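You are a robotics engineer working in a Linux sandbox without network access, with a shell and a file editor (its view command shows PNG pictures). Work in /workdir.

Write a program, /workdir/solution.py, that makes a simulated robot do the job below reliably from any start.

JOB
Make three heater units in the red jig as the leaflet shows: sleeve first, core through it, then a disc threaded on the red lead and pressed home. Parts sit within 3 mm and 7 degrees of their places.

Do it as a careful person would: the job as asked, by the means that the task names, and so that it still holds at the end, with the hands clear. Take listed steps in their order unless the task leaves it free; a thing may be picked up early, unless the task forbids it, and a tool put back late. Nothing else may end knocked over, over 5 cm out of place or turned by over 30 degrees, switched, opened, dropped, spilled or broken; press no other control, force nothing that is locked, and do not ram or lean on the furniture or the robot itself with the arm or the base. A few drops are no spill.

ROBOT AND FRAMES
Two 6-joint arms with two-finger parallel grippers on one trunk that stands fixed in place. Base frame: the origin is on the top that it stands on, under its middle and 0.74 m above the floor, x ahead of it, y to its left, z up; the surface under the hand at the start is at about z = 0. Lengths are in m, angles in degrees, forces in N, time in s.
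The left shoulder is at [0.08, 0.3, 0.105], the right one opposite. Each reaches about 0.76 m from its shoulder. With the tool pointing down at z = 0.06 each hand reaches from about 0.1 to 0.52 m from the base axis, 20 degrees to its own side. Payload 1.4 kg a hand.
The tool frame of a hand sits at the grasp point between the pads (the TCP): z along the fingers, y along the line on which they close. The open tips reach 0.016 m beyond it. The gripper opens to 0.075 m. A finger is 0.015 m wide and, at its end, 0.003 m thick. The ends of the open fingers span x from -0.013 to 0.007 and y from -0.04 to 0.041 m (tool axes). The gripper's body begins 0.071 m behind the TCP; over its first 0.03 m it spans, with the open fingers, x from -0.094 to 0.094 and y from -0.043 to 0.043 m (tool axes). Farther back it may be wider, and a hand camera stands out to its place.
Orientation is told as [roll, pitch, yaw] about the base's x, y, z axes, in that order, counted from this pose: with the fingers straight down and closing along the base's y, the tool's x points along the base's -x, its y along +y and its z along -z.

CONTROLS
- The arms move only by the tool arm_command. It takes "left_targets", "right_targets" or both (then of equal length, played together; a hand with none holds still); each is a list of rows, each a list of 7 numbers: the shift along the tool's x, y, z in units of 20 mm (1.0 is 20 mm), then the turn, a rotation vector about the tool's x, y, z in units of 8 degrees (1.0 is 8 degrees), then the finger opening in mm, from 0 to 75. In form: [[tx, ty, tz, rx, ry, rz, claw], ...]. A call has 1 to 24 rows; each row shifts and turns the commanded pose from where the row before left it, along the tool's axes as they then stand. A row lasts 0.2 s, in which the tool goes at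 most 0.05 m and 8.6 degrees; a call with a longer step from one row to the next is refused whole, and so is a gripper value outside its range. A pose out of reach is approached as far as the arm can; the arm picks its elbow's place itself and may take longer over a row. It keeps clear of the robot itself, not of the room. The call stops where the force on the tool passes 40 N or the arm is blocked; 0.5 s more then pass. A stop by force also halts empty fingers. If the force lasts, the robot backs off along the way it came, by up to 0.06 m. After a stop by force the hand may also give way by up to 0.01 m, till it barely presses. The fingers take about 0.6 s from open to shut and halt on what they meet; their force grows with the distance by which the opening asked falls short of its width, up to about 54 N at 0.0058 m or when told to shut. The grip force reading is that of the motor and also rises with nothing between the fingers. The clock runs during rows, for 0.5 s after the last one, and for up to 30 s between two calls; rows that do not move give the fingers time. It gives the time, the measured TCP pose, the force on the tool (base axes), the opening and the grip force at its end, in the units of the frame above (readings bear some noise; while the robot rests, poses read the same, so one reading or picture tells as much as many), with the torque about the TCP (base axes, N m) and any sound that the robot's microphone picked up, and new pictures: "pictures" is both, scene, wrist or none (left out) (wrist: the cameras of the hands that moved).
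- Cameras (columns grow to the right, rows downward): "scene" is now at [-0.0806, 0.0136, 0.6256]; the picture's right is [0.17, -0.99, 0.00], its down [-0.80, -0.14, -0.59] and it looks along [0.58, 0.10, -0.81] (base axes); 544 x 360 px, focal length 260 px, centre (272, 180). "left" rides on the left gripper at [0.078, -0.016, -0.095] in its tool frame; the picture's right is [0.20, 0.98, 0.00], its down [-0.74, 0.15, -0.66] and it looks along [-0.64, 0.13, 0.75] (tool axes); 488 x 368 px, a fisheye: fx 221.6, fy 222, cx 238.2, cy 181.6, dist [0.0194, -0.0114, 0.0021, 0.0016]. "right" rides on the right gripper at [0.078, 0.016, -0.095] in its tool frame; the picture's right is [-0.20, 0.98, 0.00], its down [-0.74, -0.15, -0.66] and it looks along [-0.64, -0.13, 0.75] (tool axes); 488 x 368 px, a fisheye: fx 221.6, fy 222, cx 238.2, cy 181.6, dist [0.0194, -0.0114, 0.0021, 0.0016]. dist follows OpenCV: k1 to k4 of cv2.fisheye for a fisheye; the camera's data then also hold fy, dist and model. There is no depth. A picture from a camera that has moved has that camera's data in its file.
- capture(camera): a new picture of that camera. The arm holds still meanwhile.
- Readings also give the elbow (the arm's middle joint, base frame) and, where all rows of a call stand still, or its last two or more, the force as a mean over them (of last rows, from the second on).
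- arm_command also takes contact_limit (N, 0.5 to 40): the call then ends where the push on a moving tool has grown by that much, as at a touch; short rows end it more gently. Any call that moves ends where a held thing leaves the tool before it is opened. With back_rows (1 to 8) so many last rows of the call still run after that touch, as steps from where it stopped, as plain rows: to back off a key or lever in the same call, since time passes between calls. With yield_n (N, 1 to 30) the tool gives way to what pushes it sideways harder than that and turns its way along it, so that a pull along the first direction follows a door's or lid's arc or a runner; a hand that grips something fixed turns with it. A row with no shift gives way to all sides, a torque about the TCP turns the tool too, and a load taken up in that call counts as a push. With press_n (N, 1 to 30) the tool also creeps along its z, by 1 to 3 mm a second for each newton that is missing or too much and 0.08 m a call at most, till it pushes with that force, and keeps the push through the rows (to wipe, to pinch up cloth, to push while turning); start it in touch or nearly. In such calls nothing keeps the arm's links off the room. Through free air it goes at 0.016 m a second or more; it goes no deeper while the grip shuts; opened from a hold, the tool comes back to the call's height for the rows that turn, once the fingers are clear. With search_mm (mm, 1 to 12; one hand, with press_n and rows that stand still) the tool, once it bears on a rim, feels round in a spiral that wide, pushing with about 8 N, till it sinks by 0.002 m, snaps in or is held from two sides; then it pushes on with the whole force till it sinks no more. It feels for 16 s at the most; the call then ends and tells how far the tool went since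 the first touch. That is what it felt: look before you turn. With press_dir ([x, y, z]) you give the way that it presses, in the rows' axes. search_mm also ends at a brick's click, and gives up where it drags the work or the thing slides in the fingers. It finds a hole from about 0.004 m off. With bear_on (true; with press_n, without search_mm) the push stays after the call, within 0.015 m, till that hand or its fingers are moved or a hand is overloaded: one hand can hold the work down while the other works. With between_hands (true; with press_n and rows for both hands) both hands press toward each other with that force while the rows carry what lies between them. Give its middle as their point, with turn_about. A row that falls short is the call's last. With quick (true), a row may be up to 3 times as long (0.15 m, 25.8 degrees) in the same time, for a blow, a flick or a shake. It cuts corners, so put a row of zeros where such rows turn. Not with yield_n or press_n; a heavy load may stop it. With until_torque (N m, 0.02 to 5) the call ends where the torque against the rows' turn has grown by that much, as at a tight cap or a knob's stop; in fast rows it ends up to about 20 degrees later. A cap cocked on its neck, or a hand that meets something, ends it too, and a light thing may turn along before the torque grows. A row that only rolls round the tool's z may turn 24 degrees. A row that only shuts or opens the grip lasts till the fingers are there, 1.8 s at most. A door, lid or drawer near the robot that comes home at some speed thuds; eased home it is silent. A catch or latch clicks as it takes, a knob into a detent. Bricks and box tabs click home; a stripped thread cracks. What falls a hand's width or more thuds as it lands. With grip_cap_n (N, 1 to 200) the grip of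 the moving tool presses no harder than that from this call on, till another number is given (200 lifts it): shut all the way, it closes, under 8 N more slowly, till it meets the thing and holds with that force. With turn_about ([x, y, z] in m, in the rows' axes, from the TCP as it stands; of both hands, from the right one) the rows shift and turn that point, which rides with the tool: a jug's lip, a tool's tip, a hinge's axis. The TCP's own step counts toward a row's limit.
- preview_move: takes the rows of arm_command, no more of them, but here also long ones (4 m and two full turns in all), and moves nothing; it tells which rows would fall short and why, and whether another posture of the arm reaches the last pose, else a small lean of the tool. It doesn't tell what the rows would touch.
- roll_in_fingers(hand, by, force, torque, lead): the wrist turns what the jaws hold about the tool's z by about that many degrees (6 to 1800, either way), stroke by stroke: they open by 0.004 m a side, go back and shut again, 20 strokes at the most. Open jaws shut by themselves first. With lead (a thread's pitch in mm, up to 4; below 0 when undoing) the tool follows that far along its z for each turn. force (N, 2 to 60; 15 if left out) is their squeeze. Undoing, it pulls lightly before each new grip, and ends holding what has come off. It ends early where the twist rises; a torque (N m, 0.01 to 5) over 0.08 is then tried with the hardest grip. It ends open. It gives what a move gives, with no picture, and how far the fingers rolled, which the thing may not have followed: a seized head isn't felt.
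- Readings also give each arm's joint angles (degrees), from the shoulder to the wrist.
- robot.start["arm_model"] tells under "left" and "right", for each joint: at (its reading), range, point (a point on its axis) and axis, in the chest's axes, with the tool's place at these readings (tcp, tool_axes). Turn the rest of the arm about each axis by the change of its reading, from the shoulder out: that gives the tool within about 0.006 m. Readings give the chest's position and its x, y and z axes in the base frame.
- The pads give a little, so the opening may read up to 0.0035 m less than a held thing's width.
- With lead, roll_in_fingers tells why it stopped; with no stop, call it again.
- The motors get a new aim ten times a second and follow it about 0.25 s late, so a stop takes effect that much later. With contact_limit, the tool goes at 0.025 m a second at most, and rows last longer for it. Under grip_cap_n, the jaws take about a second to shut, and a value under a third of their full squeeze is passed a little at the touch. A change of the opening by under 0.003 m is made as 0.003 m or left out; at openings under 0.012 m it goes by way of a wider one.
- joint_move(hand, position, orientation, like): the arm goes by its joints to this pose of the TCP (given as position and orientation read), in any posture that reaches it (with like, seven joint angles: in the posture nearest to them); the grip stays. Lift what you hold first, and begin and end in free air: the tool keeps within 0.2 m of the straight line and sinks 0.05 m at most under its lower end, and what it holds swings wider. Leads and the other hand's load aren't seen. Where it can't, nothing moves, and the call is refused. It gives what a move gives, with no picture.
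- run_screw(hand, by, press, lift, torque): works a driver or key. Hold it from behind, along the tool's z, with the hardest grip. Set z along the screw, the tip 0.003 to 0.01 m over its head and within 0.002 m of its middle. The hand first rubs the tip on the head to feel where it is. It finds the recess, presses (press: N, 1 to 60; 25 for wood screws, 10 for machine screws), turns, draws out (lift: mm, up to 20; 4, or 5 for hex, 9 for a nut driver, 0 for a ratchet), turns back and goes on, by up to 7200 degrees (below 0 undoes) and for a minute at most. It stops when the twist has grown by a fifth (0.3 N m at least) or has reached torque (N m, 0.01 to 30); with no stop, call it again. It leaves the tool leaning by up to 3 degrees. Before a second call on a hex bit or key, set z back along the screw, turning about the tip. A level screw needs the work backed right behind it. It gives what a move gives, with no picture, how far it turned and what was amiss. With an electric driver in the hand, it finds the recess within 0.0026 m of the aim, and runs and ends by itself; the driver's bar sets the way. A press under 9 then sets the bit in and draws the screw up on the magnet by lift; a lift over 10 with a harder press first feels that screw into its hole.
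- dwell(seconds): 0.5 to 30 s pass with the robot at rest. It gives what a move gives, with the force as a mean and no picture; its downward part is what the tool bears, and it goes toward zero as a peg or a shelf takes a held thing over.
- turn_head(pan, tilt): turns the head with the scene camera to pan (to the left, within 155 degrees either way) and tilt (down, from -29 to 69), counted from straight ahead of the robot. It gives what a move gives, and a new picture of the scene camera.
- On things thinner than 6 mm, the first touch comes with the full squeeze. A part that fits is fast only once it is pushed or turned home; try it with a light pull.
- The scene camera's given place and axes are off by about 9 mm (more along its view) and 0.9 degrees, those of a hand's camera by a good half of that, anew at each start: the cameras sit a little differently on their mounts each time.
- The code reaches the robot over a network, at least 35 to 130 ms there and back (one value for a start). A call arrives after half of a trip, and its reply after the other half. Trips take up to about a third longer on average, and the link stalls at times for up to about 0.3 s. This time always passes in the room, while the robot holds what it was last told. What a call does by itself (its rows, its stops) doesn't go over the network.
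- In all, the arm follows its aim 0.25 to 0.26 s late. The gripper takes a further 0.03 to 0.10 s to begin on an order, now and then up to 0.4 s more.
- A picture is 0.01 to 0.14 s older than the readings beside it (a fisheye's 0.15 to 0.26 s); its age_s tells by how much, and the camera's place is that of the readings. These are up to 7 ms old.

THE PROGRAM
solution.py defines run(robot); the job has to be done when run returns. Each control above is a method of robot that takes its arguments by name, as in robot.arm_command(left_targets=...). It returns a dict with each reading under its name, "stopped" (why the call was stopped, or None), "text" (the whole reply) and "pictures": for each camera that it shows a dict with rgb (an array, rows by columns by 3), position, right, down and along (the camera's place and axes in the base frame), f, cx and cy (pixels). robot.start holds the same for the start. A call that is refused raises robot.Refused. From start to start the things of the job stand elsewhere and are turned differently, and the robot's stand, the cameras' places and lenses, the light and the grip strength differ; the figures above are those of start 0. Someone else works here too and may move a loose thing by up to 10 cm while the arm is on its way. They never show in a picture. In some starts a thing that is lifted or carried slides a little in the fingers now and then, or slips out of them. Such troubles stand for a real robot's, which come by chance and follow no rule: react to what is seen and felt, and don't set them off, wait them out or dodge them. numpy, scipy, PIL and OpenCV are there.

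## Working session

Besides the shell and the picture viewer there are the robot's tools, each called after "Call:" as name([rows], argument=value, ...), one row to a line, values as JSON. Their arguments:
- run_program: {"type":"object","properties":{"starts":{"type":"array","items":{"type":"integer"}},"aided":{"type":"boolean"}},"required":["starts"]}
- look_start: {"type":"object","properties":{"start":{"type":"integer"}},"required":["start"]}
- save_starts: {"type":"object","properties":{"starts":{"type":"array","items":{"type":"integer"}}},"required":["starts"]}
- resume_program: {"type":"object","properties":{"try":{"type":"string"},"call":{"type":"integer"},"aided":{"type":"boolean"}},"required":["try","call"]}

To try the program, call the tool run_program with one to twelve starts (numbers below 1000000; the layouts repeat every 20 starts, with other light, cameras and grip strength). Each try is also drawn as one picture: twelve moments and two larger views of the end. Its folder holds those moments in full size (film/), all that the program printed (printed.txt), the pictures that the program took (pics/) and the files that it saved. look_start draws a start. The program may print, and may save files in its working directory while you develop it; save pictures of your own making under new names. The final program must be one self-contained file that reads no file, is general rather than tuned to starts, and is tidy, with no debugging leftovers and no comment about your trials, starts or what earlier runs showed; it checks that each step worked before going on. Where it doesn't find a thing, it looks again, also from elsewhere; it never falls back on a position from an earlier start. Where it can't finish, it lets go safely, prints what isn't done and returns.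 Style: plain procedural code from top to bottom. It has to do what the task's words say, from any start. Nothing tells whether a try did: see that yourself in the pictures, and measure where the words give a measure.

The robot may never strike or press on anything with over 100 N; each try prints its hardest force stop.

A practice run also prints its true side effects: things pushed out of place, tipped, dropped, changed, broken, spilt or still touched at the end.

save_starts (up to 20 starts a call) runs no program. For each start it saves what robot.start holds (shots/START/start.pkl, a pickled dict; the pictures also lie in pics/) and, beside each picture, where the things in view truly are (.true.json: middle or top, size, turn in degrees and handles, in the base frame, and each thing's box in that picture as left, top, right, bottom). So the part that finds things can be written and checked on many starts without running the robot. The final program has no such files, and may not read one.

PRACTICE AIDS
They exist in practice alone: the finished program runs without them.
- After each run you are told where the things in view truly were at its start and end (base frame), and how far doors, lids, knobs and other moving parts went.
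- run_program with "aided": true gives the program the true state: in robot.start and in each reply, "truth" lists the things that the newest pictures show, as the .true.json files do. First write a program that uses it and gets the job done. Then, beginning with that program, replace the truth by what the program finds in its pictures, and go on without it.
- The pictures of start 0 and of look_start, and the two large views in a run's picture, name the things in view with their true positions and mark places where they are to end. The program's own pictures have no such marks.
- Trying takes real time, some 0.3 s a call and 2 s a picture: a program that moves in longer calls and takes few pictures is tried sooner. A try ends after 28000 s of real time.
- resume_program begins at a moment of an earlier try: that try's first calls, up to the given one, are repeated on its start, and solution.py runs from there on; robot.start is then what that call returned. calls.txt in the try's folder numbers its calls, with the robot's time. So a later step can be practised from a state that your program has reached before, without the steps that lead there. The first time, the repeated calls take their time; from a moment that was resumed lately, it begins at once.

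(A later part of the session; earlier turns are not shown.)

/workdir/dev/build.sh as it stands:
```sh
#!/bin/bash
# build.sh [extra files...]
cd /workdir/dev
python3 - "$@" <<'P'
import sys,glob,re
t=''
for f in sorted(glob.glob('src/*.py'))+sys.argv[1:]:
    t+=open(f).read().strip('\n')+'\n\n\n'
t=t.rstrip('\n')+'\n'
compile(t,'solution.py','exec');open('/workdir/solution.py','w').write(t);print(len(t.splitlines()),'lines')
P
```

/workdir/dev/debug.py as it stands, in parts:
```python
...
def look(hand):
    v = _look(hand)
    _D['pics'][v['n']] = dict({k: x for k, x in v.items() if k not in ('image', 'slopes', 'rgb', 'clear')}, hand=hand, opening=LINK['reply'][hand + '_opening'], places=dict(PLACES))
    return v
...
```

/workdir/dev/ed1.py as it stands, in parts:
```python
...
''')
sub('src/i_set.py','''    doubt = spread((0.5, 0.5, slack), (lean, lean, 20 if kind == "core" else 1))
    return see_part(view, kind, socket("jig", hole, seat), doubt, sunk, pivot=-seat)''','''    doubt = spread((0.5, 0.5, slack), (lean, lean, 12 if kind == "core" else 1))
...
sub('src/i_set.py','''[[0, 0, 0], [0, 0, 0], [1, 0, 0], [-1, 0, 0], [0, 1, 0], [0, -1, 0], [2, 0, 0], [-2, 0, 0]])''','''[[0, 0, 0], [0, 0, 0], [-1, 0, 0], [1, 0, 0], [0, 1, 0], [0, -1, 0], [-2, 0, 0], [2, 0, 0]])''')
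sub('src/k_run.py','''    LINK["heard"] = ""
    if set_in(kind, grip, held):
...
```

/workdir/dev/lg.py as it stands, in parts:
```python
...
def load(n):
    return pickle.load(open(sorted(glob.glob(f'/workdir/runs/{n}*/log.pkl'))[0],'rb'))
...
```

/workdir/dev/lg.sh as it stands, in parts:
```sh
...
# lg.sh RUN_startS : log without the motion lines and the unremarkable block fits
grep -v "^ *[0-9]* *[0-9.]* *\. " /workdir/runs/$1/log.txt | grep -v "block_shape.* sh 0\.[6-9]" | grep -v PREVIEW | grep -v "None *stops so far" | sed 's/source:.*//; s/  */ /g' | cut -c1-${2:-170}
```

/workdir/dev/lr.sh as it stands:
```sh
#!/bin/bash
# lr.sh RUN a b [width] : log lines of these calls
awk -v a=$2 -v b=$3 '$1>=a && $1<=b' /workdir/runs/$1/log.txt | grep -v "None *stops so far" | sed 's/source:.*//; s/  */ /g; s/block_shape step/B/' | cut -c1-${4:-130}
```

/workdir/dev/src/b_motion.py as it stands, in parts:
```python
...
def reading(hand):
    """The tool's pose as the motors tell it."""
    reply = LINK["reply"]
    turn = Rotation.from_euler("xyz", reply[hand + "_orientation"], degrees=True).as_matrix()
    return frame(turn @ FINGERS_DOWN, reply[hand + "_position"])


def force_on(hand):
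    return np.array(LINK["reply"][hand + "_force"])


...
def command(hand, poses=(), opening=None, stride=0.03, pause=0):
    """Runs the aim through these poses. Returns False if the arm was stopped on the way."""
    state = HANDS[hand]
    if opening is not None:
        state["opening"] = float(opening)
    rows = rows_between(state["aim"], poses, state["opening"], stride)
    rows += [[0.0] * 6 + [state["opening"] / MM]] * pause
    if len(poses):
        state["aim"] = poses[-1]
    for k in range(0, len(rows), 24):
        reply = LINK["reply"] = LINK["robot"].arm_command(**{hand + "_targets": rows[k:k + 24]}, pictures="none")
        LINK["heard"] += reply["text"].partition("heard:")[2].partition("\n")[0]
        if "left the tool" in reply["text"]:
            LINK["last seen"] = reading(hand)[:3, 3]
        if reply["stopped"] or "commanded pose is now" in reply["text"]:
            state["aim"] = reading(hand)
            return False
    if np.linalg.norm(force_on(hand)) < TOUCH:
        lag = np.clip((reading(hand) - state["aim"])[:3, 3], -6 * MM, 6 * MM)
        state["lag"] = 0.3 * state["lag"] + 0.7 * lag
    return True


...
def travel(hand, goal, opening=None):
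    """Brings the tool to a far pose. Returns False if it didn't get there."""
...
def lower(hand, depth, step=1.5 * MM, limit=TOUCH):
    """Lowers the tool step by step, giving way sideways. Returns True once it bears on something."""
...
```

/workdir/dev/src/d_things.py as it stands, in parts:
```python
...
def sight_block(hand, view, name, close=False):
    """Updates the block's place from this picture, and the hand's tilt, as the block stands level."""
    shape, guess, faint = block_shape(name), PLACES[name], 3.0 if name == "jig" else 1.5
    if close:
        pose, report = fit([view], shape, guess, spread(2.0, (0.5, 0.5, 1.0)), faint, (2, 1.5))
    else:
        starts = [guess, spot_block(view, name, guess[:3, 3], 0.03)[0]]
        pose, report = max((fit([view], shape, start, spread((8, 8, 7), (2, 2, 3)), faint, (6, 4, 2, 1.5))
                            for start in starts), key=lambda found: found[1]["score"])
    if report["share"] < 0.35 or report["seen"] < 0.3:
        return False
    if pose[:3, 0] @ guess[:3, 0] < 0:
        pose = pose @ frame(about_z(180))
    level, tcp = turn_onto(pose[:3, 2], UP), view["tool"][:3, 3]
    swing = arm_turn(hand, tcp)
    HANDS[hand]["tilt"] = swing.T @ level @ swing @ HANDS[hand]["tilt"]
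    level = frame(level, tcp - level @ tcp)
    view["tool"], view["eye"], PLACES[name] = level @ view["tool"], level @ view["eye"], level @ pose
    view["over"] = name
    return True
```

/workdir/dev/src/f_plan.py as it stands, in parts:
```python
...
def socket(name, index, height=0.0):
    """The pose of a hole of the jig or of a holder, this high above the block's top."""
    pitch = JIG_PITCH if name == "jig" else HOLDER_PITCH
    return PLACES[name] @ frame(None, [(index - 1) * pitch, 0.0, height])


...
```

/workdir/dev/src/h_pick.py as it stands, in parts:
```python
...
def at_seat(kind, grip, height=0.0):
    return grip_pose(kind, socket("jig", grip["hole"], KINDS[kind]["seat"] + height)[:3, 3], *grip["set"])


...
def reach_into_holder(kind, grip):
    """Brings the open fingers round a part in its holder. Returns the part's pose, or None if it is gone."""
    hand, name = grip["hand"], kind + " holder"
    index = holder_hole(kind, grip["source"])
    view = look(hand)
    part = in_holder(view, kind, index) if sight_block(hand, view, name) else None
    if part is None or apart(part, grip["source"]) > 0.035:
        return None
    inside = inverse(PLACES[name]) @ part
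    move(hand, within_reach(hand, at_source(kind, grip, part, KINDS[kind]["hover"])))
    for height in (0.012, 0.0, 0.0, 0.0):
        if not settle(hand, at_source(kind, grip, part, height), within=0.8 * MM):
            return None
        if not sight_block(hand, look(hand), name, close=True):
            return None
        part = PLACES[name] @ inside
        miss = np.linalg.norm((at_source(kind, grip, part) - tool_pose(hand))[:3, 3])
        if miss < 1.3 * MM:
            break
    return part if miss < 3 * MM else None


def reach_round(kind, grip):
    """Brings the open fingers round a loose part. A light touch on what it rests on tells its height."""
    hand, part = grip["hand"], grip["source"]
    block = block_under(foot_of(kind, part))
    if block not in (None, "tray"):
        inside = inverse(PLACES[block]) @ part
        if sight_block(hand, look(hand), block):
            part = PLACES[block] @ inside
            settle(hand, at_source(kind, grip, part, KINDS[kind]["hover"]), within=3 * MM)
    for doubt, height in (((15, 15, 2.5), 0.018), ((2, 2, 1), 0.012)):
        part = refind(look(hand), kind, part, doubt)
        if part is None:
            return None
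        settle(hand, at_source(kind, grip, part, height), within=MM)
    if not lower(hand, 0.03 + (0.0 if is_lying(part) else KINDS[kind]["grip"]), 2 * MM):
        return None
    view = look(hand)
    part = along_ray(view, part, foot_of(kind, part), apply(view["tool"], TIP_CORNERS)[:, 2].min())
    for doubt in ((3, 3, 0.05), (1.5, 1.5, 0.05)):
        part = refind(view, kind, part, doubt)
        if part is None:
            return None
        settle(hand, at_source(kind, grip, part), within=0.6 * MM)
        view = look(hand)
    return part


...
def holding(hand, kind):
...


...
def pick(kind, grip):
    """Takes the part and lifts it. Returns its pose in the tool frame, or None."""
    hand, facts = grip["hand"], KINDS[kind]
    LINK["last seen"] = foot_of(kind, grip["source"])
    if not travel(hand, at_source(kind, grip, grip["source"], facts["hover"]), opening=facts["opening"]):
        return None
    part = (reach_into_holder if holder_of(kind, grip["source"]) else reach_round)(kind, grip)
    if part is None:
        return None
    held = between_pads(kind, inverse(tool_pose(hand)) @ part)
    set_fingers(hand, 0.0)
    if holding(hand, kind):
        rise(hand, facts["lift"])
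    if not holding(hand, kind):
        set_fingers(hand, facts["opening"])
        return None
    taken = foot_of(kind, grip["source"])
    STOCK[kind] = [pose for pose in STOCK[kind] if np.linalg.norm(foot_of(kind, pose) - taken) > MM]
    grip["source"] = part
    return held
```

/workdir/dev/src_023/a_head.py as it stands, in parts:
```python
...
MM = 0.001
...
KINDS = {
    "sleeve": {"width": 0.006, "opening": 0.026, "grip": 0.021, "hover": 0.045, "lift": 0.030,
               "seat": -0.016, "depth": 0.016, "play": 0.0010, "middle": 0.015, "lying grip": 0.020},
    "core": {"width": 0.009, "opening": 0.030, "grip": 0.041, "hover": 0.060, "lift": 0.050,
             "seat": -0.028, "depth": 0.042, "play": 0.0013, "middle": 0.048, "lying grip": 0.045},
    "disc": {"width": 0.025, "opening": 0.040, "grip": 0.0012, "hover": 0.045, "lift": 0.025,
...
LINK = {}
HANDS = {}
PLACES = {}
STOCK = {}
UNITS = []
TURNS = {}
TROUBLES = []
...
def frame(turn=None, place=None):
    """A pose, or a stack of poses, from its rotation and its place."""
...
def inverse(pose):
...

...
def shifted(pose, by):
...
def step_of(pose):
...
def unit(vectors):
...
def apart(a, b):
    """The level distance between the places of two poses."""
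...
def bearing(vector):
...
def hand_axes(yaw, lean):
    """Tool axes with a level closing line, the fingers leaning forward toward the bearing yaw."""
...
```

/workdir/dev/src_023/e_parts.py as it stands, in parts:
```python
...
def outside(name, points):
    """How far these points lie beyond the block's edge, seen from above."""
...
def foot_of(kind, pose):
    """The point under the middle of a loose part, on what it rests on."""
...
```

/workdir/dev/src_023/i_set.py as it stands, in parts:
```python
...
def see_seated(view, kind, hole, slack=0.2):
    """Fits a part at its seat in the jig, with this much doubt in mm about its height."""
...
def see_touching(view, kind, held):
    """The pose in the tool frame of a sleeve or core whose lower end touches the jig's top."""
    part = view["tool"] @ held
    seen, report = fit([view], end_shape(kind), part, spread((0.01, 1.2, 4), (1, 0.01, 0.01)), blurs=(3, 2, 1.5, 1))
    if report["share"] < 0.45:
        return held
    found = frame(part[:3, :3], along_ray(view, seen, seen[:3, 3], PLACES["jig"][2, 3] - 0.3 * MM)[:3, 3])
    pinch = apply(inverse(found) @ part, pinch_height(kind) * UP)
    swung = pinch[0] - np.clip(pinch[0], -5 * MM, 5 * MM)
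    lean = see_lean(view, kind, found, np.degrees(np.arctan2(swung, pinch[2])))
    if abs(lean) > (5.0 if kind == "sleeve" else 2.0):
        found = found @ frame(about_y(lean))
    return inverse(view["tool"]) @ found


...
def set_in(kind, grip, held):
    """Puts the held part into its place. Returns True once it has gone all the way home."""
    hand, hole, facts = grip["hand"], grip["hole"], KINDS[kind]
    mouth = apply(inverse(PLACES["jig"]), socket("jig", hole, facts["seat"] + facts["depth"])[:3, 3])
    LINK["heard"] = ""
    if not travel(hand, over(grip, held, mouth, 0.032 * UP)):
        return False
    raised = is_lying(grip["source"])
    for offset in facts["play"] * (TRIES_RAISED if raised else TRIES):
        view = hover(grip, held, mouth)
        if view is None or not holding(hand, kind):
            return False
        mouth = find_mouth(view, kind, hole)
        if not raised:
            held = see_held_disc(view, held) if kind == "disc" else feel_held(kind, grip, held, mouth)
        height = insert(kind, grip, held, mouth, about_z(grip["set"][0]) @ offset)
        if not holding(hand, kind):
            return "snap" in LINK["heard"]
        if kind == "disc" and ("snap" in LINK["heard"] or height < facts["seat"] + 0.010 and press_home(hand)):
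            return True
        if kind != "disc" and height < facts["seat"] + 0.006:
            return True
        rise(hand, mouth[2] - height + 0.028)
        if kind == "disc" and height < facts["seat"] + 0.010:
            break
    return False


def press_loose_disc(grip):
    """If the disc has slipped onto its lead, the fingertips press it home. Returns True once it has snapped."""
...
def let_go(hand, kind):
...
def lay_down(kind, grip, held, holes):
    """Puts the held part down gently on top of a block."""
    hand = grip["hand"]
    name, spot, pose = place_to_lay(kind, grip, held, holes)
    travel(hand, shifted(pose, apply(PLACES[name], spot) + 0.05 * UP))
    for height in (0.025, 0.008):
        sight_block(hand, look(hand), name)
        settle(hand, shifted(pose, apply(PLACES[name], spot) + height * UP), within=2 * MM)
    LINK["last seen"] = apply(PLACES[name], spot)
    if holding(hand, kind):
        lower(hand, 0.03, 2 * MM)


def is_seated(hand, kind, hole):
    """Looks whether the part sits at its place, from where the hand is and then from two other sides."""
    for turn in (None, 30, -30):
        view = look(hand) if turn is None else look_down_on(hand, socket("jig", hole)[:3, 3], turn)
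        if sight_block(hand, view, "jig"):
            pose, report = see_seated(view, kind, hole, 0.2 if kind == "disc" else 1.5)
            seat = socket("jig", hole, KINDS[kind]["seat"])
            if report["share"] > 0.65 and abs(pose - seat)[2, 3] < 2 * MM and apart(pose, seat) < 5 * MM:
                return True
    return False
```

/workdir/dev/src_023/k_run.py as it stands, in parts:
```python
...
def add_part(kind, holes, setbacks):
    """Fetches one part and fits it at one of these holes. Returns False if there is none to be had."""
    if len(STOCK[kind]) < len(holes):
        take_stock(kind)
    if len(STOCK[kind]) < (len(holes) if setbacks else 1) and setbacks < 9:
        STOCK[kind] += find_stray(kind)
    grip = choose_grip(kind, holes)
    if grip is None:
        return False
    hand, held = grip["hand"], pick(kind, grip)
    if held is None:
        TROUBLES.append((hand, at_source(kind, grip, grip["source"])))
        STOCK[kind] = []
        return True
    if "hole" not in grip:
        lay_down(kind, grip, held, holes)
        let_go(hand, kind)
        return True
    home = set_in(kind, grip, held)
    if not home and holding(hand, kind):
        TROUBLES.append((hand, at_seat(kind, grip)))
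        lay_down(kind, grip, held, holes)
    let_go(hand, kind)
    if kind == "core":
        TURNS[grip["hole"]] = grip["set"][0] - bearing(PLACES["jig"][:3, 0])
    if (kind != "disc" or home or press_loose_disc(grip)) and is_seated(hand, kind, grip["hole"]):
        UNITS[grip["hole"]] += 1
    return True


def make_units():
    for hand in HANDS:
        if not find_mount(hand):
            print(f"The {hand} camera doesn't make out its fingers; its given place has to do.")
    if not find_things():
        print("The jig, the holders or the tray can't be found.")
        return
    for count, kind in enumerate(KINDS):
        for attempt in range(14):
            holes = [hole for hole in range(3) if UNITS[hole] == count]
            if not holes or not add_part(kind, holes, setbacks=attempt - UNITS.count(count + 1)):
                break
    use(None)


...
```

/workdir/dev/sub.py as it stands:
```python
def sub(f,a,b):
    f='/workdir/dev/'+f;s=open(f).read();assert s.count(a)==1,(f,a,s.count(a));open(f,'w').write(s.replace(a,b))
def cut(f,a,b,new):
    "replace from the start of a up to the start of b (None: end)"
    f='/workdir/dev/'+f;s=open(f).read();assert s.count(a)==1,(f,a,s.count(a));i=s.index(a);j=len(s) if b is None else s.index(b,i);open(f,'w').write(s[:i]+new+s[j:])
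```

View /workdir/v/a.png

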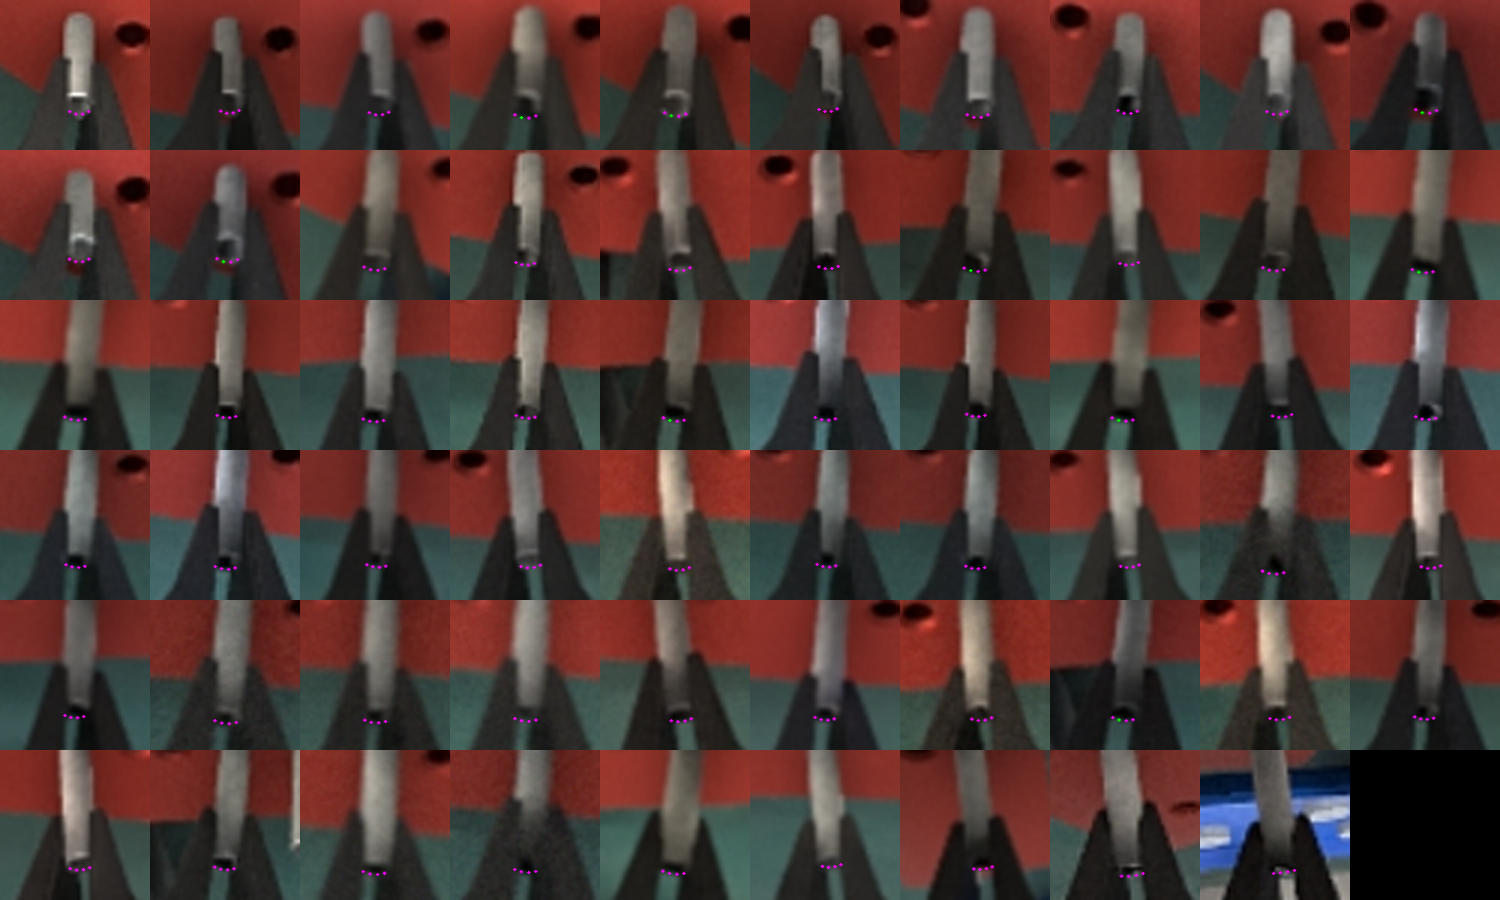

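```bash
cd /workdir/dev; python - <<'EOF'
from sub import *
sub('src/i_set.py','(5.0 if kind == "sleeve" else 2.0)','(8.0 if kind == "sleeve" else 2.0)')
sub('src/i_set.py','''        if kind != "disc" and height < facts["seat"] + 0.006:''','''        if kind != "disc" and height < -0.006:''')
sub('src/i_set.py','''    """Puts the held part into its place. Returns True once it has gone all the way home."""''',
'''    """Puts the held part in. Returns True once a disc has snapped home, or another part is well into its hole."""''')
cut('src/i_set.py','def is_seated',None,'''def is_seated(kind, grip):
    """Looks whether the part sits at its place, from where the hand is and then from two other sides.

    Only a slanted view counts: from straight above, an empty hole looks like a sleeve.
    """
    hand, hole, height = grip["hand"], grip["hole"], KINDS[kind]["seat"]
    for turn in (0, 25, -25):
        if turn:
            travel(hand, at_seat(kind, dict(grip, set=(grip["set"][0] + turn, 15)), 0.06))
        view = look(hand)
        if sight_block(hand, view, "jig") and unit((view["eye"] - socket("jig", hole))[:3, 3])[2] < 0.94:
            pose, report = see_seated(view, kind, hole, 0.2 if kind == "disc" else 1.5)
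            seat = socket("jig", hole, height)
            if report["share"] > 0.65 and abs(pose - seat)[2, 3] < 2 * MM and apart(pose, seat) < 5 * MM:
                return True
    return False
''')
cut('src/k_run.py','    if "hole" not in grip:','def make_units','''    home = "hole" in grip and set_in(kind, grip, held)
    if not home and holding(hand, kind):
        TROUBLES.extend([(hand, at_seat(kind, grip))] if "hole" in grip else [])
        lay_down(kind, grip, held, holes)
        let_go(hand, kind)
        return True
    let_go(hand, kind)
    if "hole" not in grip:
        return True
    if kind == "core":
        TURNS[grip["hole"]] = grip["set"][0] - bearing(PLACES["jig"][:3, 0])
    if (kind != "disc" or home or press_loose_disc(grip)) and is_seated(kind, grip):
        UNITS[grip["hole"]] += 1
    return True


''')
sub('src/d_things.py','''    """Updates the block's place from this picture, and the hand's tilt, as the block stands level."""''',
'''    """Updates the place of the block and of the parts on it, and the hand's tilt, as the block stands level."""''')
sub('src/d_things.py','''    view["tool"], view["eye"], PLACES[name] = level @ view["tool"]''','''    for part in itertools.chain(*STOCK.values()):
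        if outside(name, part[:3, 3]) < 0:
            part[:] = level @ pose @ inverse(guess) @ part
    view["tool"], view["eye"], PLACES[name] = level @ view["tool"]''')
EOF
sed -n 1,32p src/k_run.py; grep -n "is_seated" debug.py x_slip.py; cat x_slip.py
```

```text
# ---------------------------------------------------------------- the job

def add_part(kind, holes, setbacks):
    """Fetches one part and fits it at one of these holes. Returns False if there is none to be had."""
    if len(STOCK[kind]) < len(holes):
        take_stock(kind)
    if len(STOCK[kind]) < (len(holes) if setbacks else 1) and setbacks < 9:
        STOCK[kind] += find_stray(kind)
    grip = choose_grip(kind, holes)
    if grip is None:
        return False
    hand, held = grip["hand"], pick(kind, grip)
    if held is None:
        TROUBLES.append((hand, at_source(kind, grip, grip["source"])))
        STOCK[kind] = []
        return True
    home = "hole" in grip and set_in(kind, grip, held)
    if not home and holding(hand, kind):
        TROUBLES.extend([(hand, at_seat(kind, grip))] if "hole" in grip else [])
        lay_down(kind, grip, held, holes)
        let_go(hand, kind)
        return True
    let_go(hand, kind)
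    if "hole" not in grip:
        return True
    if kind == "core":
        TURNS[grip["hole"]] = grip["set"][0] - bearing(PLACES["jig"][:3, 0])
    if (kind != "disc" or home or press_loose_disc(grip)) and is_seated(kind, grip):
        UNITS[grip["hole"]] += 1
    return True


debug.py:97:for _n in 'find_mount survey take_stock choose_grip pick set_in press_home is_seated find_stray lay_down press_loose_disc'.split():
# test harness: lets parts go in mid-carry
_plan = {"sleeve": 1, "core": 1, "disc": 1}
_set_in = set_in
def set_in(kind, grip, held):
    rng = np.random.default_rng(int(abs(LINK["robot"].start["left_force"][0] * 1e3 + LINK["robot"].start["right_position"][0] * 1e5)) + len(kind) + _plan[kind] * 7 + SEED)
    hand = grip["hand"]
    if _plan[kind] and UNITS.count(list(KINDS).index(kind)) <= rng.integers(1, 4):
        _plan[kind] -= 1
        goal = over(grip, held, apply(inverse(PLACES["jig"]), socket("jig", grip["hole"], 0.0)[:3, 3]), (0.032 + KINDS[kind]["seat"] + KINDS[kind]["depth"]) * UP)
        aim = HANDS[hand]["aim"]
        rows = rows_between(aim, route(hand, aim, within_reach(hand, as_command(hand, goal))), 0.0, 0.03)
        n = int(rng.integers(4, len(rows)))
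        for r in rows[n:]: r[6] = 40.0
        rows = rows[:n + 3]
        for j in range(0, len(rows), 24):
            LINK["reply"] = LINK["robot"].arm_command(**{hand + "_targets": rows[j:j + 24]}, pictures="none")
        for r in rows:
            aim = aim @ frame(turn_by(np.radians(np.array(r[3:6]) * 8)), np.array(r[:3]) * 0.02)
        HANDS[hand]["aim"] = aim
        set_fingers(hand, 0.04); set_fingers(hand, 0.0)
        LINK["last seen"] = reading(hand)[:3, 3]; LINK["heard"] = ""
        say("DROP", kind, reading(hand))
        return False
    return _set_in(kind, grip, held)
SEED = 100
```

```bash
cd /workdir/dev; python - <<'EOF'
from sub import *
cut('src/k_run.py','    home = "hole" in grip and','    if kind == "core":','''    if "hole" not in grip:
        lay_down(kind, grip, held, holes)
        return True
    home = set_in(kind, grip, held)
    if not home and holding(hand, kind):
        TROUBLES.append((hand, at_seat(kind, grip)))
        lay_down(kind, grip, held, holes)
        return True
    let_go(hand, kind)
''')
sub('src/i_set.py','''        lower(hand, 0.03, 2 * MM)
''','''        lower(hand, 0.03, 2 * MM)
    let_go(hand, kind)
''')
sub('src/h_pick.py','    if part is None or apart(part, grip["source"]) > 0.035:','    if part is None:')
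sub('src/h_pick.py','''    LINK["last seen"] = foot_of(kind, grip["source"])
''','''    LINK["last seen"] = foot_of(kind, grip["source"])
    index = np.argmin([np.linalg.norm(foot_of(kind, pose) - LINK["last seen"]) for pose in STOCK[kind]])
''')
cut('src/h_pick.py','    taken = foot_of','    grip["source"] = part','    del STOCK[kind][index]\n')
EOF
./build.sh debug.py
./lr.sh 025_start1305 184 230 150 | head -60
```

```text
1728 lines
184 222.0 fit pic184 B [ 0.01 0.03 -0.11] [-0.09 -0. 0.06] sh 0.98 seen 0.81 sw 0.32 sc 93
184 222.0 INSERT sleeve offset [0. 0. 0.] above seat -0.5 set [29.31 0] miss [ 0.1 -0.13] F [ 2.3 0.3 15.5] true [177. 285.] z16 tilt 0
184 222.0 < set_in True
185 223.1 . left 1 lag [6.3 4.31 8.3 ] [-0.7 0.4 -1.1] 0.0049 50.1
186 224.7 . left 4 lag [6.5 4.71 8.3 ] [-0.6 0.3 -0.4] 0.0259 0.1
187 227.1 . left 9 lag [7.3 4.3 7.4] [-0.6 0 -0.5] 0.0259 0
187 227.1 > is_seated left sleeve 0
188 227.1 fit pic188 B [ 0.49 -1.46 0.08] [ 0.27 -0.02 -0.08] sh 0.98 seen 0.97 sw 0.45 sc 83
188 227.1 fit pic188 B [2.47 0.54 1.11] [ 0.27 -0.02 -0.73] sh 0.98 seen 0.97 sw 0.45 sc 83
188 227.1 fit pic188 sleeve step [0.05 0.23 0.91] [-0.51 0.15 -0. ] sh 0.90 seen 1.00 sw 0.60 sc 23
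188 227.1 < is_seated True
188 227.1 > choose_grip sleeve [2]
188 227.1 < choose_grip {cost:1.082 hand:left 
188 227.1 > pick sleeve {cost:1.082 hand:left 
189 233.3 . left 23 lag [6.55 4.46 8.26] [-0.4 -0.1 0.4] 0.0259 0.1
190 233.3 fit pic190 B [-0.66 4.12 -6.61] [ 0.57 -0.36 0.8 ] sh 0.85 seen 1.00 sw -0.04 sc 101
190 233.3 fit pic190 B [ 1.78 2.59 -4.11] [ 0.56 -0.37 -0.13] sh 0.85 seen 1.00 sw -0.03 sc 101
190 233.3 fit pic190 sleeve step [ 0.21 -0.02 0.02] [0.6 0.7 0.01] sh 0.88 seen 1.00 sw 0.50 sc 26
191 234.8 . left 1 lag [7.24 4.74 8.06] [-0.2 -0.4 0.6] 0.0259 0.1
192 236.4 . left 5 lag [6.34 4.75 7.56] [-1 -0.4 0.2] 0.0259 0.1
193 237.2 . left 1 lag [6.34 4.91 7.56] [0.1 0.6 0.2] 0.0259 0.1
194 238.0 . left 1 lag [6.14 4.75 7.36] [-0.6 0 0.2] 0.0259 0.1
195 238.0 fit pic195 B [0.96 0.48 0.34] [-0.03 -0.03 -0.18] sh 0.73 seen 0.99 sw 0.01 sc 77
196 239.2 . left 2 lag [6.09 3.44 7.95] [-0.5 0.7 0.8] 0.0259 0.1
197 240.0 . left 1 lag [6.39 4.1 7.25] [-0.2 -0.3 -0.6] 0.0259 0
198 240.0 fit pic198 B [-0. 0.95 -0.33] [ 0.14 -0.15 0.06] sh 0.73 seen 0.96 sw 0.04 sc 76
199 241.0 . left 1 lag [6.06 4.29 7.62] [-0.9 -0.7 -0.6] 0.0259 0.2
200 241.8 . left 1 lag [6.06 4.47 7.62] [-0.6 -0.9 -0.7] 0.0259 0.1
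201 242.6 . left 1 lag [6.06 4.66 7.62] [0.8 0.5 0.6] 0.0259 0
202 243.4 . left 1 lag [5.66 4.74 7.52] [0.2 1.6 0.3] 0.0259 0.1
203 244.3 . left 1 lag [5.43 4.86 7.52] [0.9 -0.3 0.2] 0.0259 0.1
204 245.1 . left 1 lag [5.59 4.77 7.02] [-0.3 -0.7 0.4] 0.0259 0.1
205 245.1 fit pic205 B [ 0.07 -0.08 -0.27] [ 0.03 -0.05 -0.09] sh 0.71 seen 0.96 sw 0.03 sc 72
206 246.1 . left 1 lag [5.66 4.89 7.33] [-0.6 0.4 0.2] 0.0259 0.2
207 246.1 fit pic207 B [-0.01 -0.06 0.03] [0.01 0.08 0.14] sh 0.73 seen 0.96 sw 0.03 sc 75
208 247.9 . left 4 lag [6.16 4.69 7.23] [-0.8 0.5 0.8] 0.0049 50
209 249.5 . left 5 lag [7.09 4.24 6.1 ] [-0.6 0.7 -0.9] 0.0049 49.6
209 249.5 < pick <11.2 0.0 38.1|y180.0 z-19.3,-0.0>
209 249.5 > set_in sleeve {cost:1.082 hand:left 
210 253.8 . left 18 lag [6.83 4.34 7.19] [0 -1.5 1.2] 0.0049 50.3
211 253.8 fit pic211 B [-18.53 16.22 -5.41] [0.04 0.66 0.73] sh 0.96 seen 1.00 sw 0.21 sc 129
211 253.8 fit pic211 B [-0.67 6.44 -4.3 ] [0.01 0.64 2.99] sh 0.96 seen 1.00 sw 0.22 sc 133
212 255.8 . left 4 lag [6.32 4.41 7.38] [-0.5 0.4 0.3] 0.0049 49.7
213 255.8 fit pic213 B [ 1.09 -2.47 -0.2 ] [-0.22 0.11 0.07] sh 0.95 seen 1.00 sw 0.33 sc 132
213 255.8 fit pic213 B [-0.91 7.51 -5.24] [-0.2 0.11 0.06] sh 0.95 seen 1.00 sw 0.32 sc 131
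214 257.4 . left 2 lag [7.08 4.81 7.68] [0 -1.3 0.6] 0.0049 49.5
215 258.2 . left 1 lag [7.48 4.9 7.78] [-0.2 -1.1 0] 0.0049 49.6
216 259.1 . left 1 lag [7.18 4.8 7.28] [-1.7 0.1 0.4] 0.0049 50.3
217 259.9 . left 1 lag [7.08 5.3 7.48] [-0.6 0.6 0.7] 0.0049 49.9
218 260.8 . left 1 lag [7.38 4.3 7.58] [0.7 -0.2 -1.8] 0.0049 49.6
219 261.6 . left 1 lag [7.48 5. 7.98] [-0.1 -0.5 0.3] 0.0049 50.8
220 262.4 . left 1 lag [6.88 5.1 7.48] [0.7 -0.2 0.3] 0.0049 49.9
221 263.2 . left 1 lag [6.88 4.8 7.88] [0.3 -0.1 0.7] 0.0049 50.1
222 264.0 . left 1 lag [6.58 5. 7.68] [-0.2 -0.4 2.6] 0.0049 49.8
223 264.8 . left 1 lag [6.48 4.9 9.08] [0 0.6 10.2] 0.0049 49.9
224 266.1 . left 3 lag [6.58 4.9 9.08] [-0.1 0.9 8.1] 0.0049 50
225 266.1 fit pic225 B [ 1.79 -2.08 -0.06] [-0.41 -0. -0.36] sh 0.90 seen 1.00 sw 0.51 sc 120
225 266.1 fit pic225 end_shape step [-0. 0.14 -0.21] [ 0.02 -0. -0. ] sh 0.97 seen 1.00 sw 0.48 sc 23
226 268.0 . left 5 lag [7.4 4.46 6.8 ] [-0.3 0.5 -0.2] 0.0049 49.8
226 268.0 HOLD sleeve d [-1.89 -0.12 1.52] [-0. 0. -0.] mouth [55. 0. 0.] true [183. 190.] z32 tilt 1
```

```bash
cd /workdir/dev; grep -h "commanded pose is now" /workdir/runs/02[0-5]*/log.txt | cut -c1-520 | head -8; ./lr.sh 025_start1305 80 92 150 | grep "\. left"; grep -c "commanded pose is now" /workdir/runs/02[35]*/log.txt
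```

```text
1411 1643.4     !! arm_command stopped in row 1 (left hand): the force on the tool passed its limit at 40 N (the readings are from after the stop); the commanded pose is now the measured one stops so far: 1, the hardest at 40 N stopped in row 1 (left hand): the force on the tool passed its limit at 40 N (the readings are from after the stop); the commanded pose is now the measured one
1466 1686.5     !! arm_command stopped in row 1 (left hand): the force on the tool passed its limit at 41 N (the readings are from after the stop); the commanded pose is now the measured one stops so far: 2, the hardest at 41 N stopped in row 1 (left hand): the force on the tool passed its limit at 41 N (the readings are from after the stop); the commanded pose is now the measured one
1539 1744.2     !! arm_command stopped in row 1 (left hand): the force on the tool passed its limit at 41 N (the readings are from after the stop); the commanded pose is now the measured one stops so far: 3, the hardest at 41 N stopped in row 1 (left hand): the force on the tool passed its limit at 41 N (the readings are from after the stop); the commanded pose is now the measured one
1590 1785.5     !! arm_command stopped in row 1 (left hand): the force on the tool passed its limit at 41 N (the readings are from after the stop); the commanded pose is now the measured one stops so far: 4, the hardest at 41 N stopped in row 1 (left hand): the force on the tool passed its limit at 41 N (the readings are from after the stop); the commanded pose is now the measured one
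1703 1873.2     !! arm_command stopped in row 1 (left hand): the force on the tool passed its limit at 41 N (the readings are from after the stop); the commanded pose is now the measured one stops so far: 5, the hardest at 41 N stopped in row 1 (left hand): the force on the tool passed its limit at 41 N (the readings are from after the stop); the commanded pose is now the measured one
1933 2101.0     !! arm_command stopped in row 1 (right hand): the force on the tool passed its limit at 42 N (the readings are from after the stop); the commanded pose is now the measured one stops so far: 6, the hardest at 42 N stopped in row 1 (right hand): the force on the tool passed its limit at 42 N (the readings are from after the stop); the commanded pose is now the measured one
2006 2159.1     !! arm_command stopped in row 1 (right hand): the force on the tool passed its limit at 42 N (the readings are from after the stop); the commanded pose is now the measured one stops so far: 7, the hardest at 42 N stopped in row 1 (right hand): the force on the tool passed its limit at 42 N (the readings are from after the stop); the commanded pose is now the measured one
2100 2231.8     !! arm_command stopped in row 1 (right hand): the force on the tool passed its limit at 42 N (the readings are from after the stop); the commanded pose is now the measured one stops so far: 8, the hardest at 42 N stopped in row 1 (right hand): the force on the tool passed its limit at 42 N (the readings are from after the stop); the commanded pose is now the measured one
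 80 127.8 . left 23 lag [1.48 0.59 1.7 ] [-0.5 -0.3 0.3] 0.026 0
 82 129.7 . left 7 lag [12.72 7.96 11.48] [4.1 0 6.5] 0.0257 0.1
 83 130.6 . left 1 lag [12.72 8.06 11.48] [4 0.2 6.4] 0.0257 0
 84 131.3 . left 1 lag [12.72 8.06 11.48] [4.1 0.2 6.8] 0.0257 0.1
 85 132.2 . left 1 lag [12.72 8.06 11.48] [4.7 -0.2 7.6] 0.0256 0
 86 133.0 . left 1 lag [12.72 8.06 11.48] [4.1 0.2 7.4] 0.0256 0.1
 87 133.8 . left 1 lag [12.72 8.06 11.48] [4.3 0.7 7.4] 0.0256 0.1
 89 138.0 . left 17 lag [8.11 4.92 7.1 ] [-0.5 0.2 0.6] 0.026 0.1
 91 143.3 . left 17 lag [8.2 5.01 7.4 ] [0.2 0.3 -0.4] 0.026 0.1
/workdir/runs/023_start1014/log.txt:0
/workdir/runs/023_start1136/log.txt:0
/workdir/runs/023_start1259/log.txt:0
/workdir/runs/023_start143/log.txt:0
/workdir/runs/023_start265/log.txt:0
/workdir/runs/023_start389/log.txt:0
/workdir/runs/023_start415/log.txt:0
/workdir/runs/023_start538/log.txt:0
/workdir/runs/023_start640/log.txt:0
/workdir/runs/023_start761/log.txt:0
/workdir/runs/023_start887/log.txt:0
/workdir/runs/023_start912/log.txt:0
/workdir/runs/025_start1303/log.txt:0
/workdir/runs/025_start1305/log.txt:0
/workdir/runs/025_start1315/log.txt:0
/workdir/runs/025_start143/log.txt:0
/workdir/runs/025_start25/log.txt:0
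/workdir/runs/025_start265/log.txt:0
/workdir/runs/025_start35/log.txt:0
/workdir/runs/025_start415/log.txt:0
```

```bash
cd /workdir/dev; grep -h "out of reach" /workdir/runs/0[0-2]*/log.txt | cut -c1-520 | head -5;  grep -c "out of reach" /workdir/runs/0[12]*/log.txt | grep -v ":0"; grep -h "!!" /workdir/runs/0[12]*/log.txt | grep -v -E "heard|force on the tool passed|out of reach" | sed 's/^ *[0-9]* *[0-9.]* *//; s/[0-9.]\+/N/g' | cut -c1-330 | sort | uniq -c | sort -rn | head -12
```

```text
 18 272.2 !! arm_command None left hand out of reach, approached as far as the arm can: row 7 (row 7: joint 4 at its end (1 is at the shoulder); short by 0.005 m and 7.0 degrees)
 30 285.0 !! arm_command None left hand out of reach, approached as far as the arm can: row 8 (row 8: joint 4 at its end (1 is at the shoulder); short by 0.002 m and 6.0 degrees)
 67 333.6 !! arm_command None right hand out of reach, approached as far as the arm can: row 9 (row 9: joint 4 at its end (1 is at the shoulder); short by 0.002 m and 3.0 degrees)
 18 191.2 !! arm_command None left hand out of reach, approached as far as the arm can: row 7 (row 7: joint 4 at its end (1 is at the shoulder); short by 0.004 m and 6.0 degrees)
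 30 203.5 !! arm_command None left hand out of reach, approached as far as the arm can: row 8 (row 8: joint 4 at its end (1 is at the shoulder); short by 0.002 m and 6.0 degrees)
/workdir/runs/011_start0/log.txt:3
/workdir/runs/012_start0/log.txt:3
/workdir/runs/013_start15/log.txt:6
/workdir/runs/013_start5/log.txt:6
/workdir/runs/015_start3/log.txt:4
/workdir/runs/016_start15/log.txt:1
/workdir/runs/018_start25/log.txt:9
/workdir/runs/018_start35/log.txt:8
/workdir/runs/022_start11/log.txt:12
/workdir/runs/022_start6/log.txt:26
/workdir/runs/025_start1305/log.txt:1
   6045 !! arm_command None stops so far: N, the hardest at N N
     26 !! arm_command None the right forearm leant on something, up to N N
      3 !! arm_command stopped in row N (right hand): the held thing left the tool; the commanded pose is now the measured one stopped in row N (right hand): the held thing left the tool; the commanded pose is now the measured one
      3 !! arm_command None hardest press of base, trunk or arm so far: N N stops so far: N
      1 !! arm_command stopped in row N (left hand): the held thing left the tool; the commanded pose is now the measured one stopped in row N (left hand): the held thing left the tool; the commanded pose is now the measured one
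```

```bash
cd /workdir/dev; grep -h "out of reach" /workdir/runs/025_start1305/log.txt; cat > x_short.py <<'EOF'

def run(robot):
    np.set_printoptions(precision=1, suppress=True)
    LINK.update(robot=robot, reply=robot.start, heard="")
    for hand, side in (("left", 1), ("right", -1)):
        HANDS[hand] = {"base": np.array([0.06, 0.3 * side, 0.0]), "aim": reading(hand), "busy": True,
                       "opening": 0.04, "tilt": np.eye(3), "lag": np.zeros(3)}
    hand = "right"
    def go(tag, poses, stride):
        command(hand, poses, stride=stride)
        d = step_of(inverse(HANDS[hand]["aim"]) @ reading(hand))
        t = [l for l in LINK["reply"]["text"].split("\n") if "reach" in l or "short" in l]
        print(tag, "off", (reading(hand) - HANDS[hand]["aim"])[:3, 3] * 1e3, np.degrees(d[3:]), force_on(hand), LINK["reply"]["time"], t[:1])
    A = frame(hand_axes(0, 10), [0.30, -0.3, 0.12])
    B = frame(hand_axes(0, 10), [0.20, -0.3, 0.12])
    C = frame(hand_axes(0, 10), [0.60, -0.3, 0.12])
    D = frame(hand_axes(0, -40), [0.36, -0.3, 0.15])
    go("A", [A], 0.03)
    for name, P in (("body", B), ("far", C), ("wrist", D)):
        go(name + " there and back", [P, A], 0.03)
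        go(name + " there", [P], 0.03)
        go(name + " back", [A], 0.03)
EOF
./build.sh x_short.py
```

```text
 82 129.7   !! arm_command None left hand out of reach, approached as far as the arm can: row 6 (row 6: the arm would meet the robot's body; short by 0.005 m and 0.0 degrees)
1633 lines
```

Call:
run_program(starts=[5], aided=true)

```text
start 5: the program ran to its end; ended at 17 s after 10 calls; force stops 0; side effects: none; picture: runs/026_start5/film.png
truly, at the start (base frame, m): large core middle [0.365, 0.132, 0.047], turned -107.0 degrees; large core middle [0.354, 0.081, 0.047], turned -98.0 degrees; large core middle [0.347, 0.029, 0.047], turned -89.0 degrees; leaflet middle [0.52, 0.219, 0.133], turned -89.0 degrees; small carton middle [0.557, -0.17, 0.04], turned -93.0 degrees; core holder middle [0.355, 0.08, 0.013], turned -100.0 degrees; shallow disc tray middle [0.102, 0.504, 0.008], turned -91.0 degrees; small carton middle [0.547, 0.65, 0.05], turned -86.0 degrees; sleeve holder middle [0.103, 0.012, 0.008], turned -102.0 degrees
truly, at the end (base frame, m): large core middle [0.365, 0.132, 0.047], turned -107.0 degrees; large core middle [0.354, 0.081, 0.047], turned -98.0 degrees; large core middle [0.347, 0.029, 0.047], turned -89.0 degrees; leaflet middle [0.52, 0.219, 0.133], turned -89.0 degrees; core holder middle [0.355, 0.08, 0.013], turned -100.0 degrees; sleeve holder middle [0.103, 0.012, 0.008], turned -102.0 degrees; small carton middle [0.557, -0.17, 0.04], turned -93.0 degrees; shallow disc tray middle [0.102, 0.504, 0.008], turned -91.0 degrees; small carton middle [0.547, 0.65, 0.05], turned -86.0 degrees; yellow tray middle [0.127, -0.685, 0.013], turned -90.0 degrees
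A off [ 0.3 -1.2 -0.7] [0.  0.5 0.2] [1.1 0.  0.8] 1.4 []
body there and back off [-0.4 -1.  -0.4] [ 0.1  0.2 -0. ] [ 0.7 -1.6  0.5] 3.6 []
body there off [ 1.3 -0.3 -1. ] [0.  0.1 0.1] [-0.1 -0.1  0.1] 5.2 []
body back off [ 0.1 -0.6 -0.4] [0.  0.1 0. ] [-0.9  1.2 -0.6] 6.6 []
far there and back off [238.6  -0.5   2.8] [-0.1 -5.2 -0.1] [-3.5 -0.4 -1.8] 9.0 ['right hand out of reach, approached as far as the arm can: row 9 (row 9: joint 4 at its end (1 is at the shoulder); short by 0.027 m and 0.0 degrees)']
far there off [-56.2  -0.6   1.1] [-0.  -5.8 -0.1] [-2.6 -0.5 -0.9] 9.8 ['right hand out of reach, approached as far as the arm can: row 1 (row 1: joint 4 at its end (1 is at the shoulder); short by 0.025 m and 0.0 degrees)']
far back off [-78.6  -0.2  -4. ] [ 0.  -0.3  0. ] [ 0.4 -0.2  0.2] 12.7 []
wrist there and back off [-48.2  -0.5  10.3] [ 0.1 24.9 -0. ] [-1.1 -0.8  0.2] 14.3 ['right hand out of reach, approached as far as the arm can: row 5 (row 5: joint 4 at its end (1 is at the shoulder); short by 0.008 m and 6.0 degrees)']
wrist there off [-107.8   -1.   -20.2] [  0.1 -24.5   0.1] [-1.   0.4 -0.2] 15.1 ['right hand out of reach, approached as far as the arm can: row 1 (row 1: joint 4 at its end (1 is at the shoulder); short by 0.008 m and 6.0 degrees)']
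wrist back off [-76.2  -0.3 -25.8] [ 0.1 -8.2  0.1] [0.5 0.1 1.8] 16.9 ["right hand out of reach, approached as far as the arm can: row 6 (row 6: the arm would meet the robot's body; short by 0.005 m and 4.0 degrees)"]
```

```bash
cd /workdir/dev; python - <<'EOF'
from sub import *
sub('src/b_motion.py','''        if reply["stopped"] or "commanded pose is now" in reply["text"]:
            state["aim"] = reading(hand)
            return False
''','''        if reply["stopped"] or "commanded pose is now" in reply["text"]:
            state["aim"] = reading(hand)
            return False
        if "out of reach" in reply["text"]:
            state["aim"] = shifted(reading(hand), -state["lag"])
            return False
''')
sub('src/b_motion.py','Returns False if the arm was stopped on the way.','Returns False if the arm was stopped or fell short on the way.')
sub('src/b_motion.py','-6 * MM, 6 * MM)','-10 * MM, 10 * MM)')
EOF
./build.sh debug.py; W=150 ./sm2.sh 025_start265 420 640
```

```text
1731 lines
422 < grip {cost:4.1 hand:left pick:[90.0 5] hole:0 set:[29.9 5]}
449 HOLD disc d [0.6 0.0 0.08] [0.3 -1.3 -0. ] true [176. 285.] z111 tilt 0
472 !! arm_command None heard: snap
474 INSERT disc above seat 1.8 set [29.9 5] miss [-1.2 -1. ] F [0.9 0.4 13.8] true [178. 285.] z56 tilt 2
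478 < grip {cost:0.7 hand:left pick:[69.9 20] hole:2 set:[-0.0 20]}
507 HOLD disc d [0.6 0.1 -0.69] [0.2 -1.6 0. ] true [175. 174.] z113 tilt 0
540 !! arm_command None heard: snap
543 INSERT disc above seat -1.3 set [-0.0 20] miss [2.9 0.3 ] F [-0.8 -0.3 14.4] true [178. 174.] z56 tilt 1
547 < grip {cost:0.3 hand:left pick:[99.9 15] hole:1 set:[-0.2 15]}
584 HOLD disc d [0.5 0.2 -1.3 ] [0.0 -2.0 -0. ] true [172. 229.] z112 tilt 1
619 INSERT disc above seat 0.4 set [-0.2 15] miss [2.3 -0.48] F [0.5 -1.1 11.3] true [177. 228.] z57 tilt 1
620 !! arm_command None heard: snap
```

```bash
cd /workdir/dev; ./lr.sh 025_start265 547 570 150 | head -30; python - <<'EOF'
import pickle,numpy as np
D=pickle.load(open('/workdir/runs/025_start265/dbg.pkl','rb'))
last=None
for n in sorted(D['truth']):
    x=[tuple(np.round(np.array(t['centre'][:2])*1e3)) for t in D['truth'][n] if t['name']=='large disc' and t['centre'][1]>0.4 and t['centre'][2]<0.01]
    if x and x!=last: print(n,np.array(x).tolist());last=x
EOF
```

```text
547 561.9 fit pic547 B [0.09 2.11 0.61] [1.04 0.1 0.16] sh 0.81 seen 1.00 sw 0.09 sc 101
547 561.9 fit pic547 B [-1.89 8.05 -3.78] [ 1.04 0.06 -0.28] sh 0.81 seen 1.00 sw 0.08 sc 100
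547 561.9 fit pic547 disc step [0.66 0.51 0.08] [-2.92 0.67 0.01] sh 0.85 seen 1.00 sw 0.19 sc 51
547 561.9 < is_seated True
547 561.9 > choose_grip disc [1]
547 561.9 < choose_grip {cost:0.3268 hand:left 
547 561.9 > pick disc {cost:0.3268 hand:left 
548 568.1 . left 24 lag [ 0.77 3.26 105.8 ] [0.1 -0.6 -0.8] 0.0405 0
549 569.7 . left 5 lag [0.57 3.76 2.2 ] [-0.8 0.6 -0.6] 0.0405 0
550 569.7 fit pic550 disc step [-0.33 2.43 -1.19] [-0.08 -0.05 0.03] sh 0.90 seen 1.00 sw 0.24 sc 58
551 571.2 . left 4 lag [1.74 3.68 1.91] [-0.5 0.9 0.8] 0.0405 0
552 571.9 . left 1 lag [2.35 3.63 2.03] [0.1 -0.6 0.8] 0.0405 0
553 572.7 . left 1 lag [2.46 3.58 1.99] [0.6 0.7 0.1] 0.0405 0
554 572.7 fit pic554 disc step [-2.19 1.24 0.09] [ 0.06 -0.12 0.02] sh 0.87 seen 1.00 sw 0.30 sc 54
555 573.6 . left 1 lag [2.53 2.29 2.19] [-0.1 -0.8 0.7] 0.0405 0.1
556 574.4 . left 1 lag [1.67 2.07 1.23] [0.2 -1.3 0.1] 0.0405 0.2
557 575.1 . left 1 lag [1.21 2.94 1.1 ] [-0.4 -0.1 -0.6] 0.0405 0
558 575.9 . left 1 lag [1.61 3.32 0.62] [0 0.2 -0.8] 0.0405 0
559 576.6 . left 1 lag [1.61 3.72 2.27] [-0.2 -0.8 0.5] 0.0405 0.1
560 577.4 . left 1 lag [1.31 3.92 1.62] [0.3 0 0.5] 0.0405 0
561 578.1 . left 1 lag [0.71 3.42 1.97] [0.5 -0.7 0.7] 0.0405 0
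562 578.9 . left 1 lag [1.11 3.82 2.32] [0.1 -0.2 0.4] 0.0405 0.1
563 579.6 . left 1 lag [0.91 4.22 2.07] [0.5 0.5 0] 0.0405 0
564 580.4 . left 1 lag [0.71 3.72 2.22] [-0.3 0.3 -0.6] 0.0405 0.1
565 581.1 . left 1 lag [0.71 3.42 3.47] [-0.5 0.4 8] 0.0402 0.1
566 582.3 . left 3 lag [0.81 3.42 3.47] [-0.1 -0.4 8.3] 0.0402 0.2
567 582.3 fit pic567 disc step [ 0.38 -0.19 -0.01] [ 0.1 0.1 -0.01] sh 0.79 seen 1.00 sw -0.02 sc 45
568 583.2 . left 1 lag [0.9 5.59 1.59] [-0.1 1.5 1.7] 0.0405 0.1
569 584.0 . left 1 lag [1.07 5.22 1.27] [-0.1 0 0.7] 0.0405 0.1
570 584.0 fit pic570 disc step [ 0.63 0.62 -0. ] [ 0.02 -0.03 -0. ] sh 0.81 seen 1.00 sw 0.08 sc 48
48 [[58.0, 534.0], [95.0, 474.0]]
74 [[150.0, 519.0]]
422 [[58.0, 534.0], [95.0, 474.0], [150.0, 519.0]]
424 [[95.0, 474.0], [150.0, 519.0]]
441 [[96.0, 474.0], [150.0, 519.0]]
442 [[150.0, 519.0]]
445 [[58.0, 534.0]]
480 [[58.0, 534.0], [150.0, 519.0]]
499 [[58.0, 534.0], [151.0, 519.0]]
500 [[58.0, 534.0]]
578 [[59.0, 534.0]]
```

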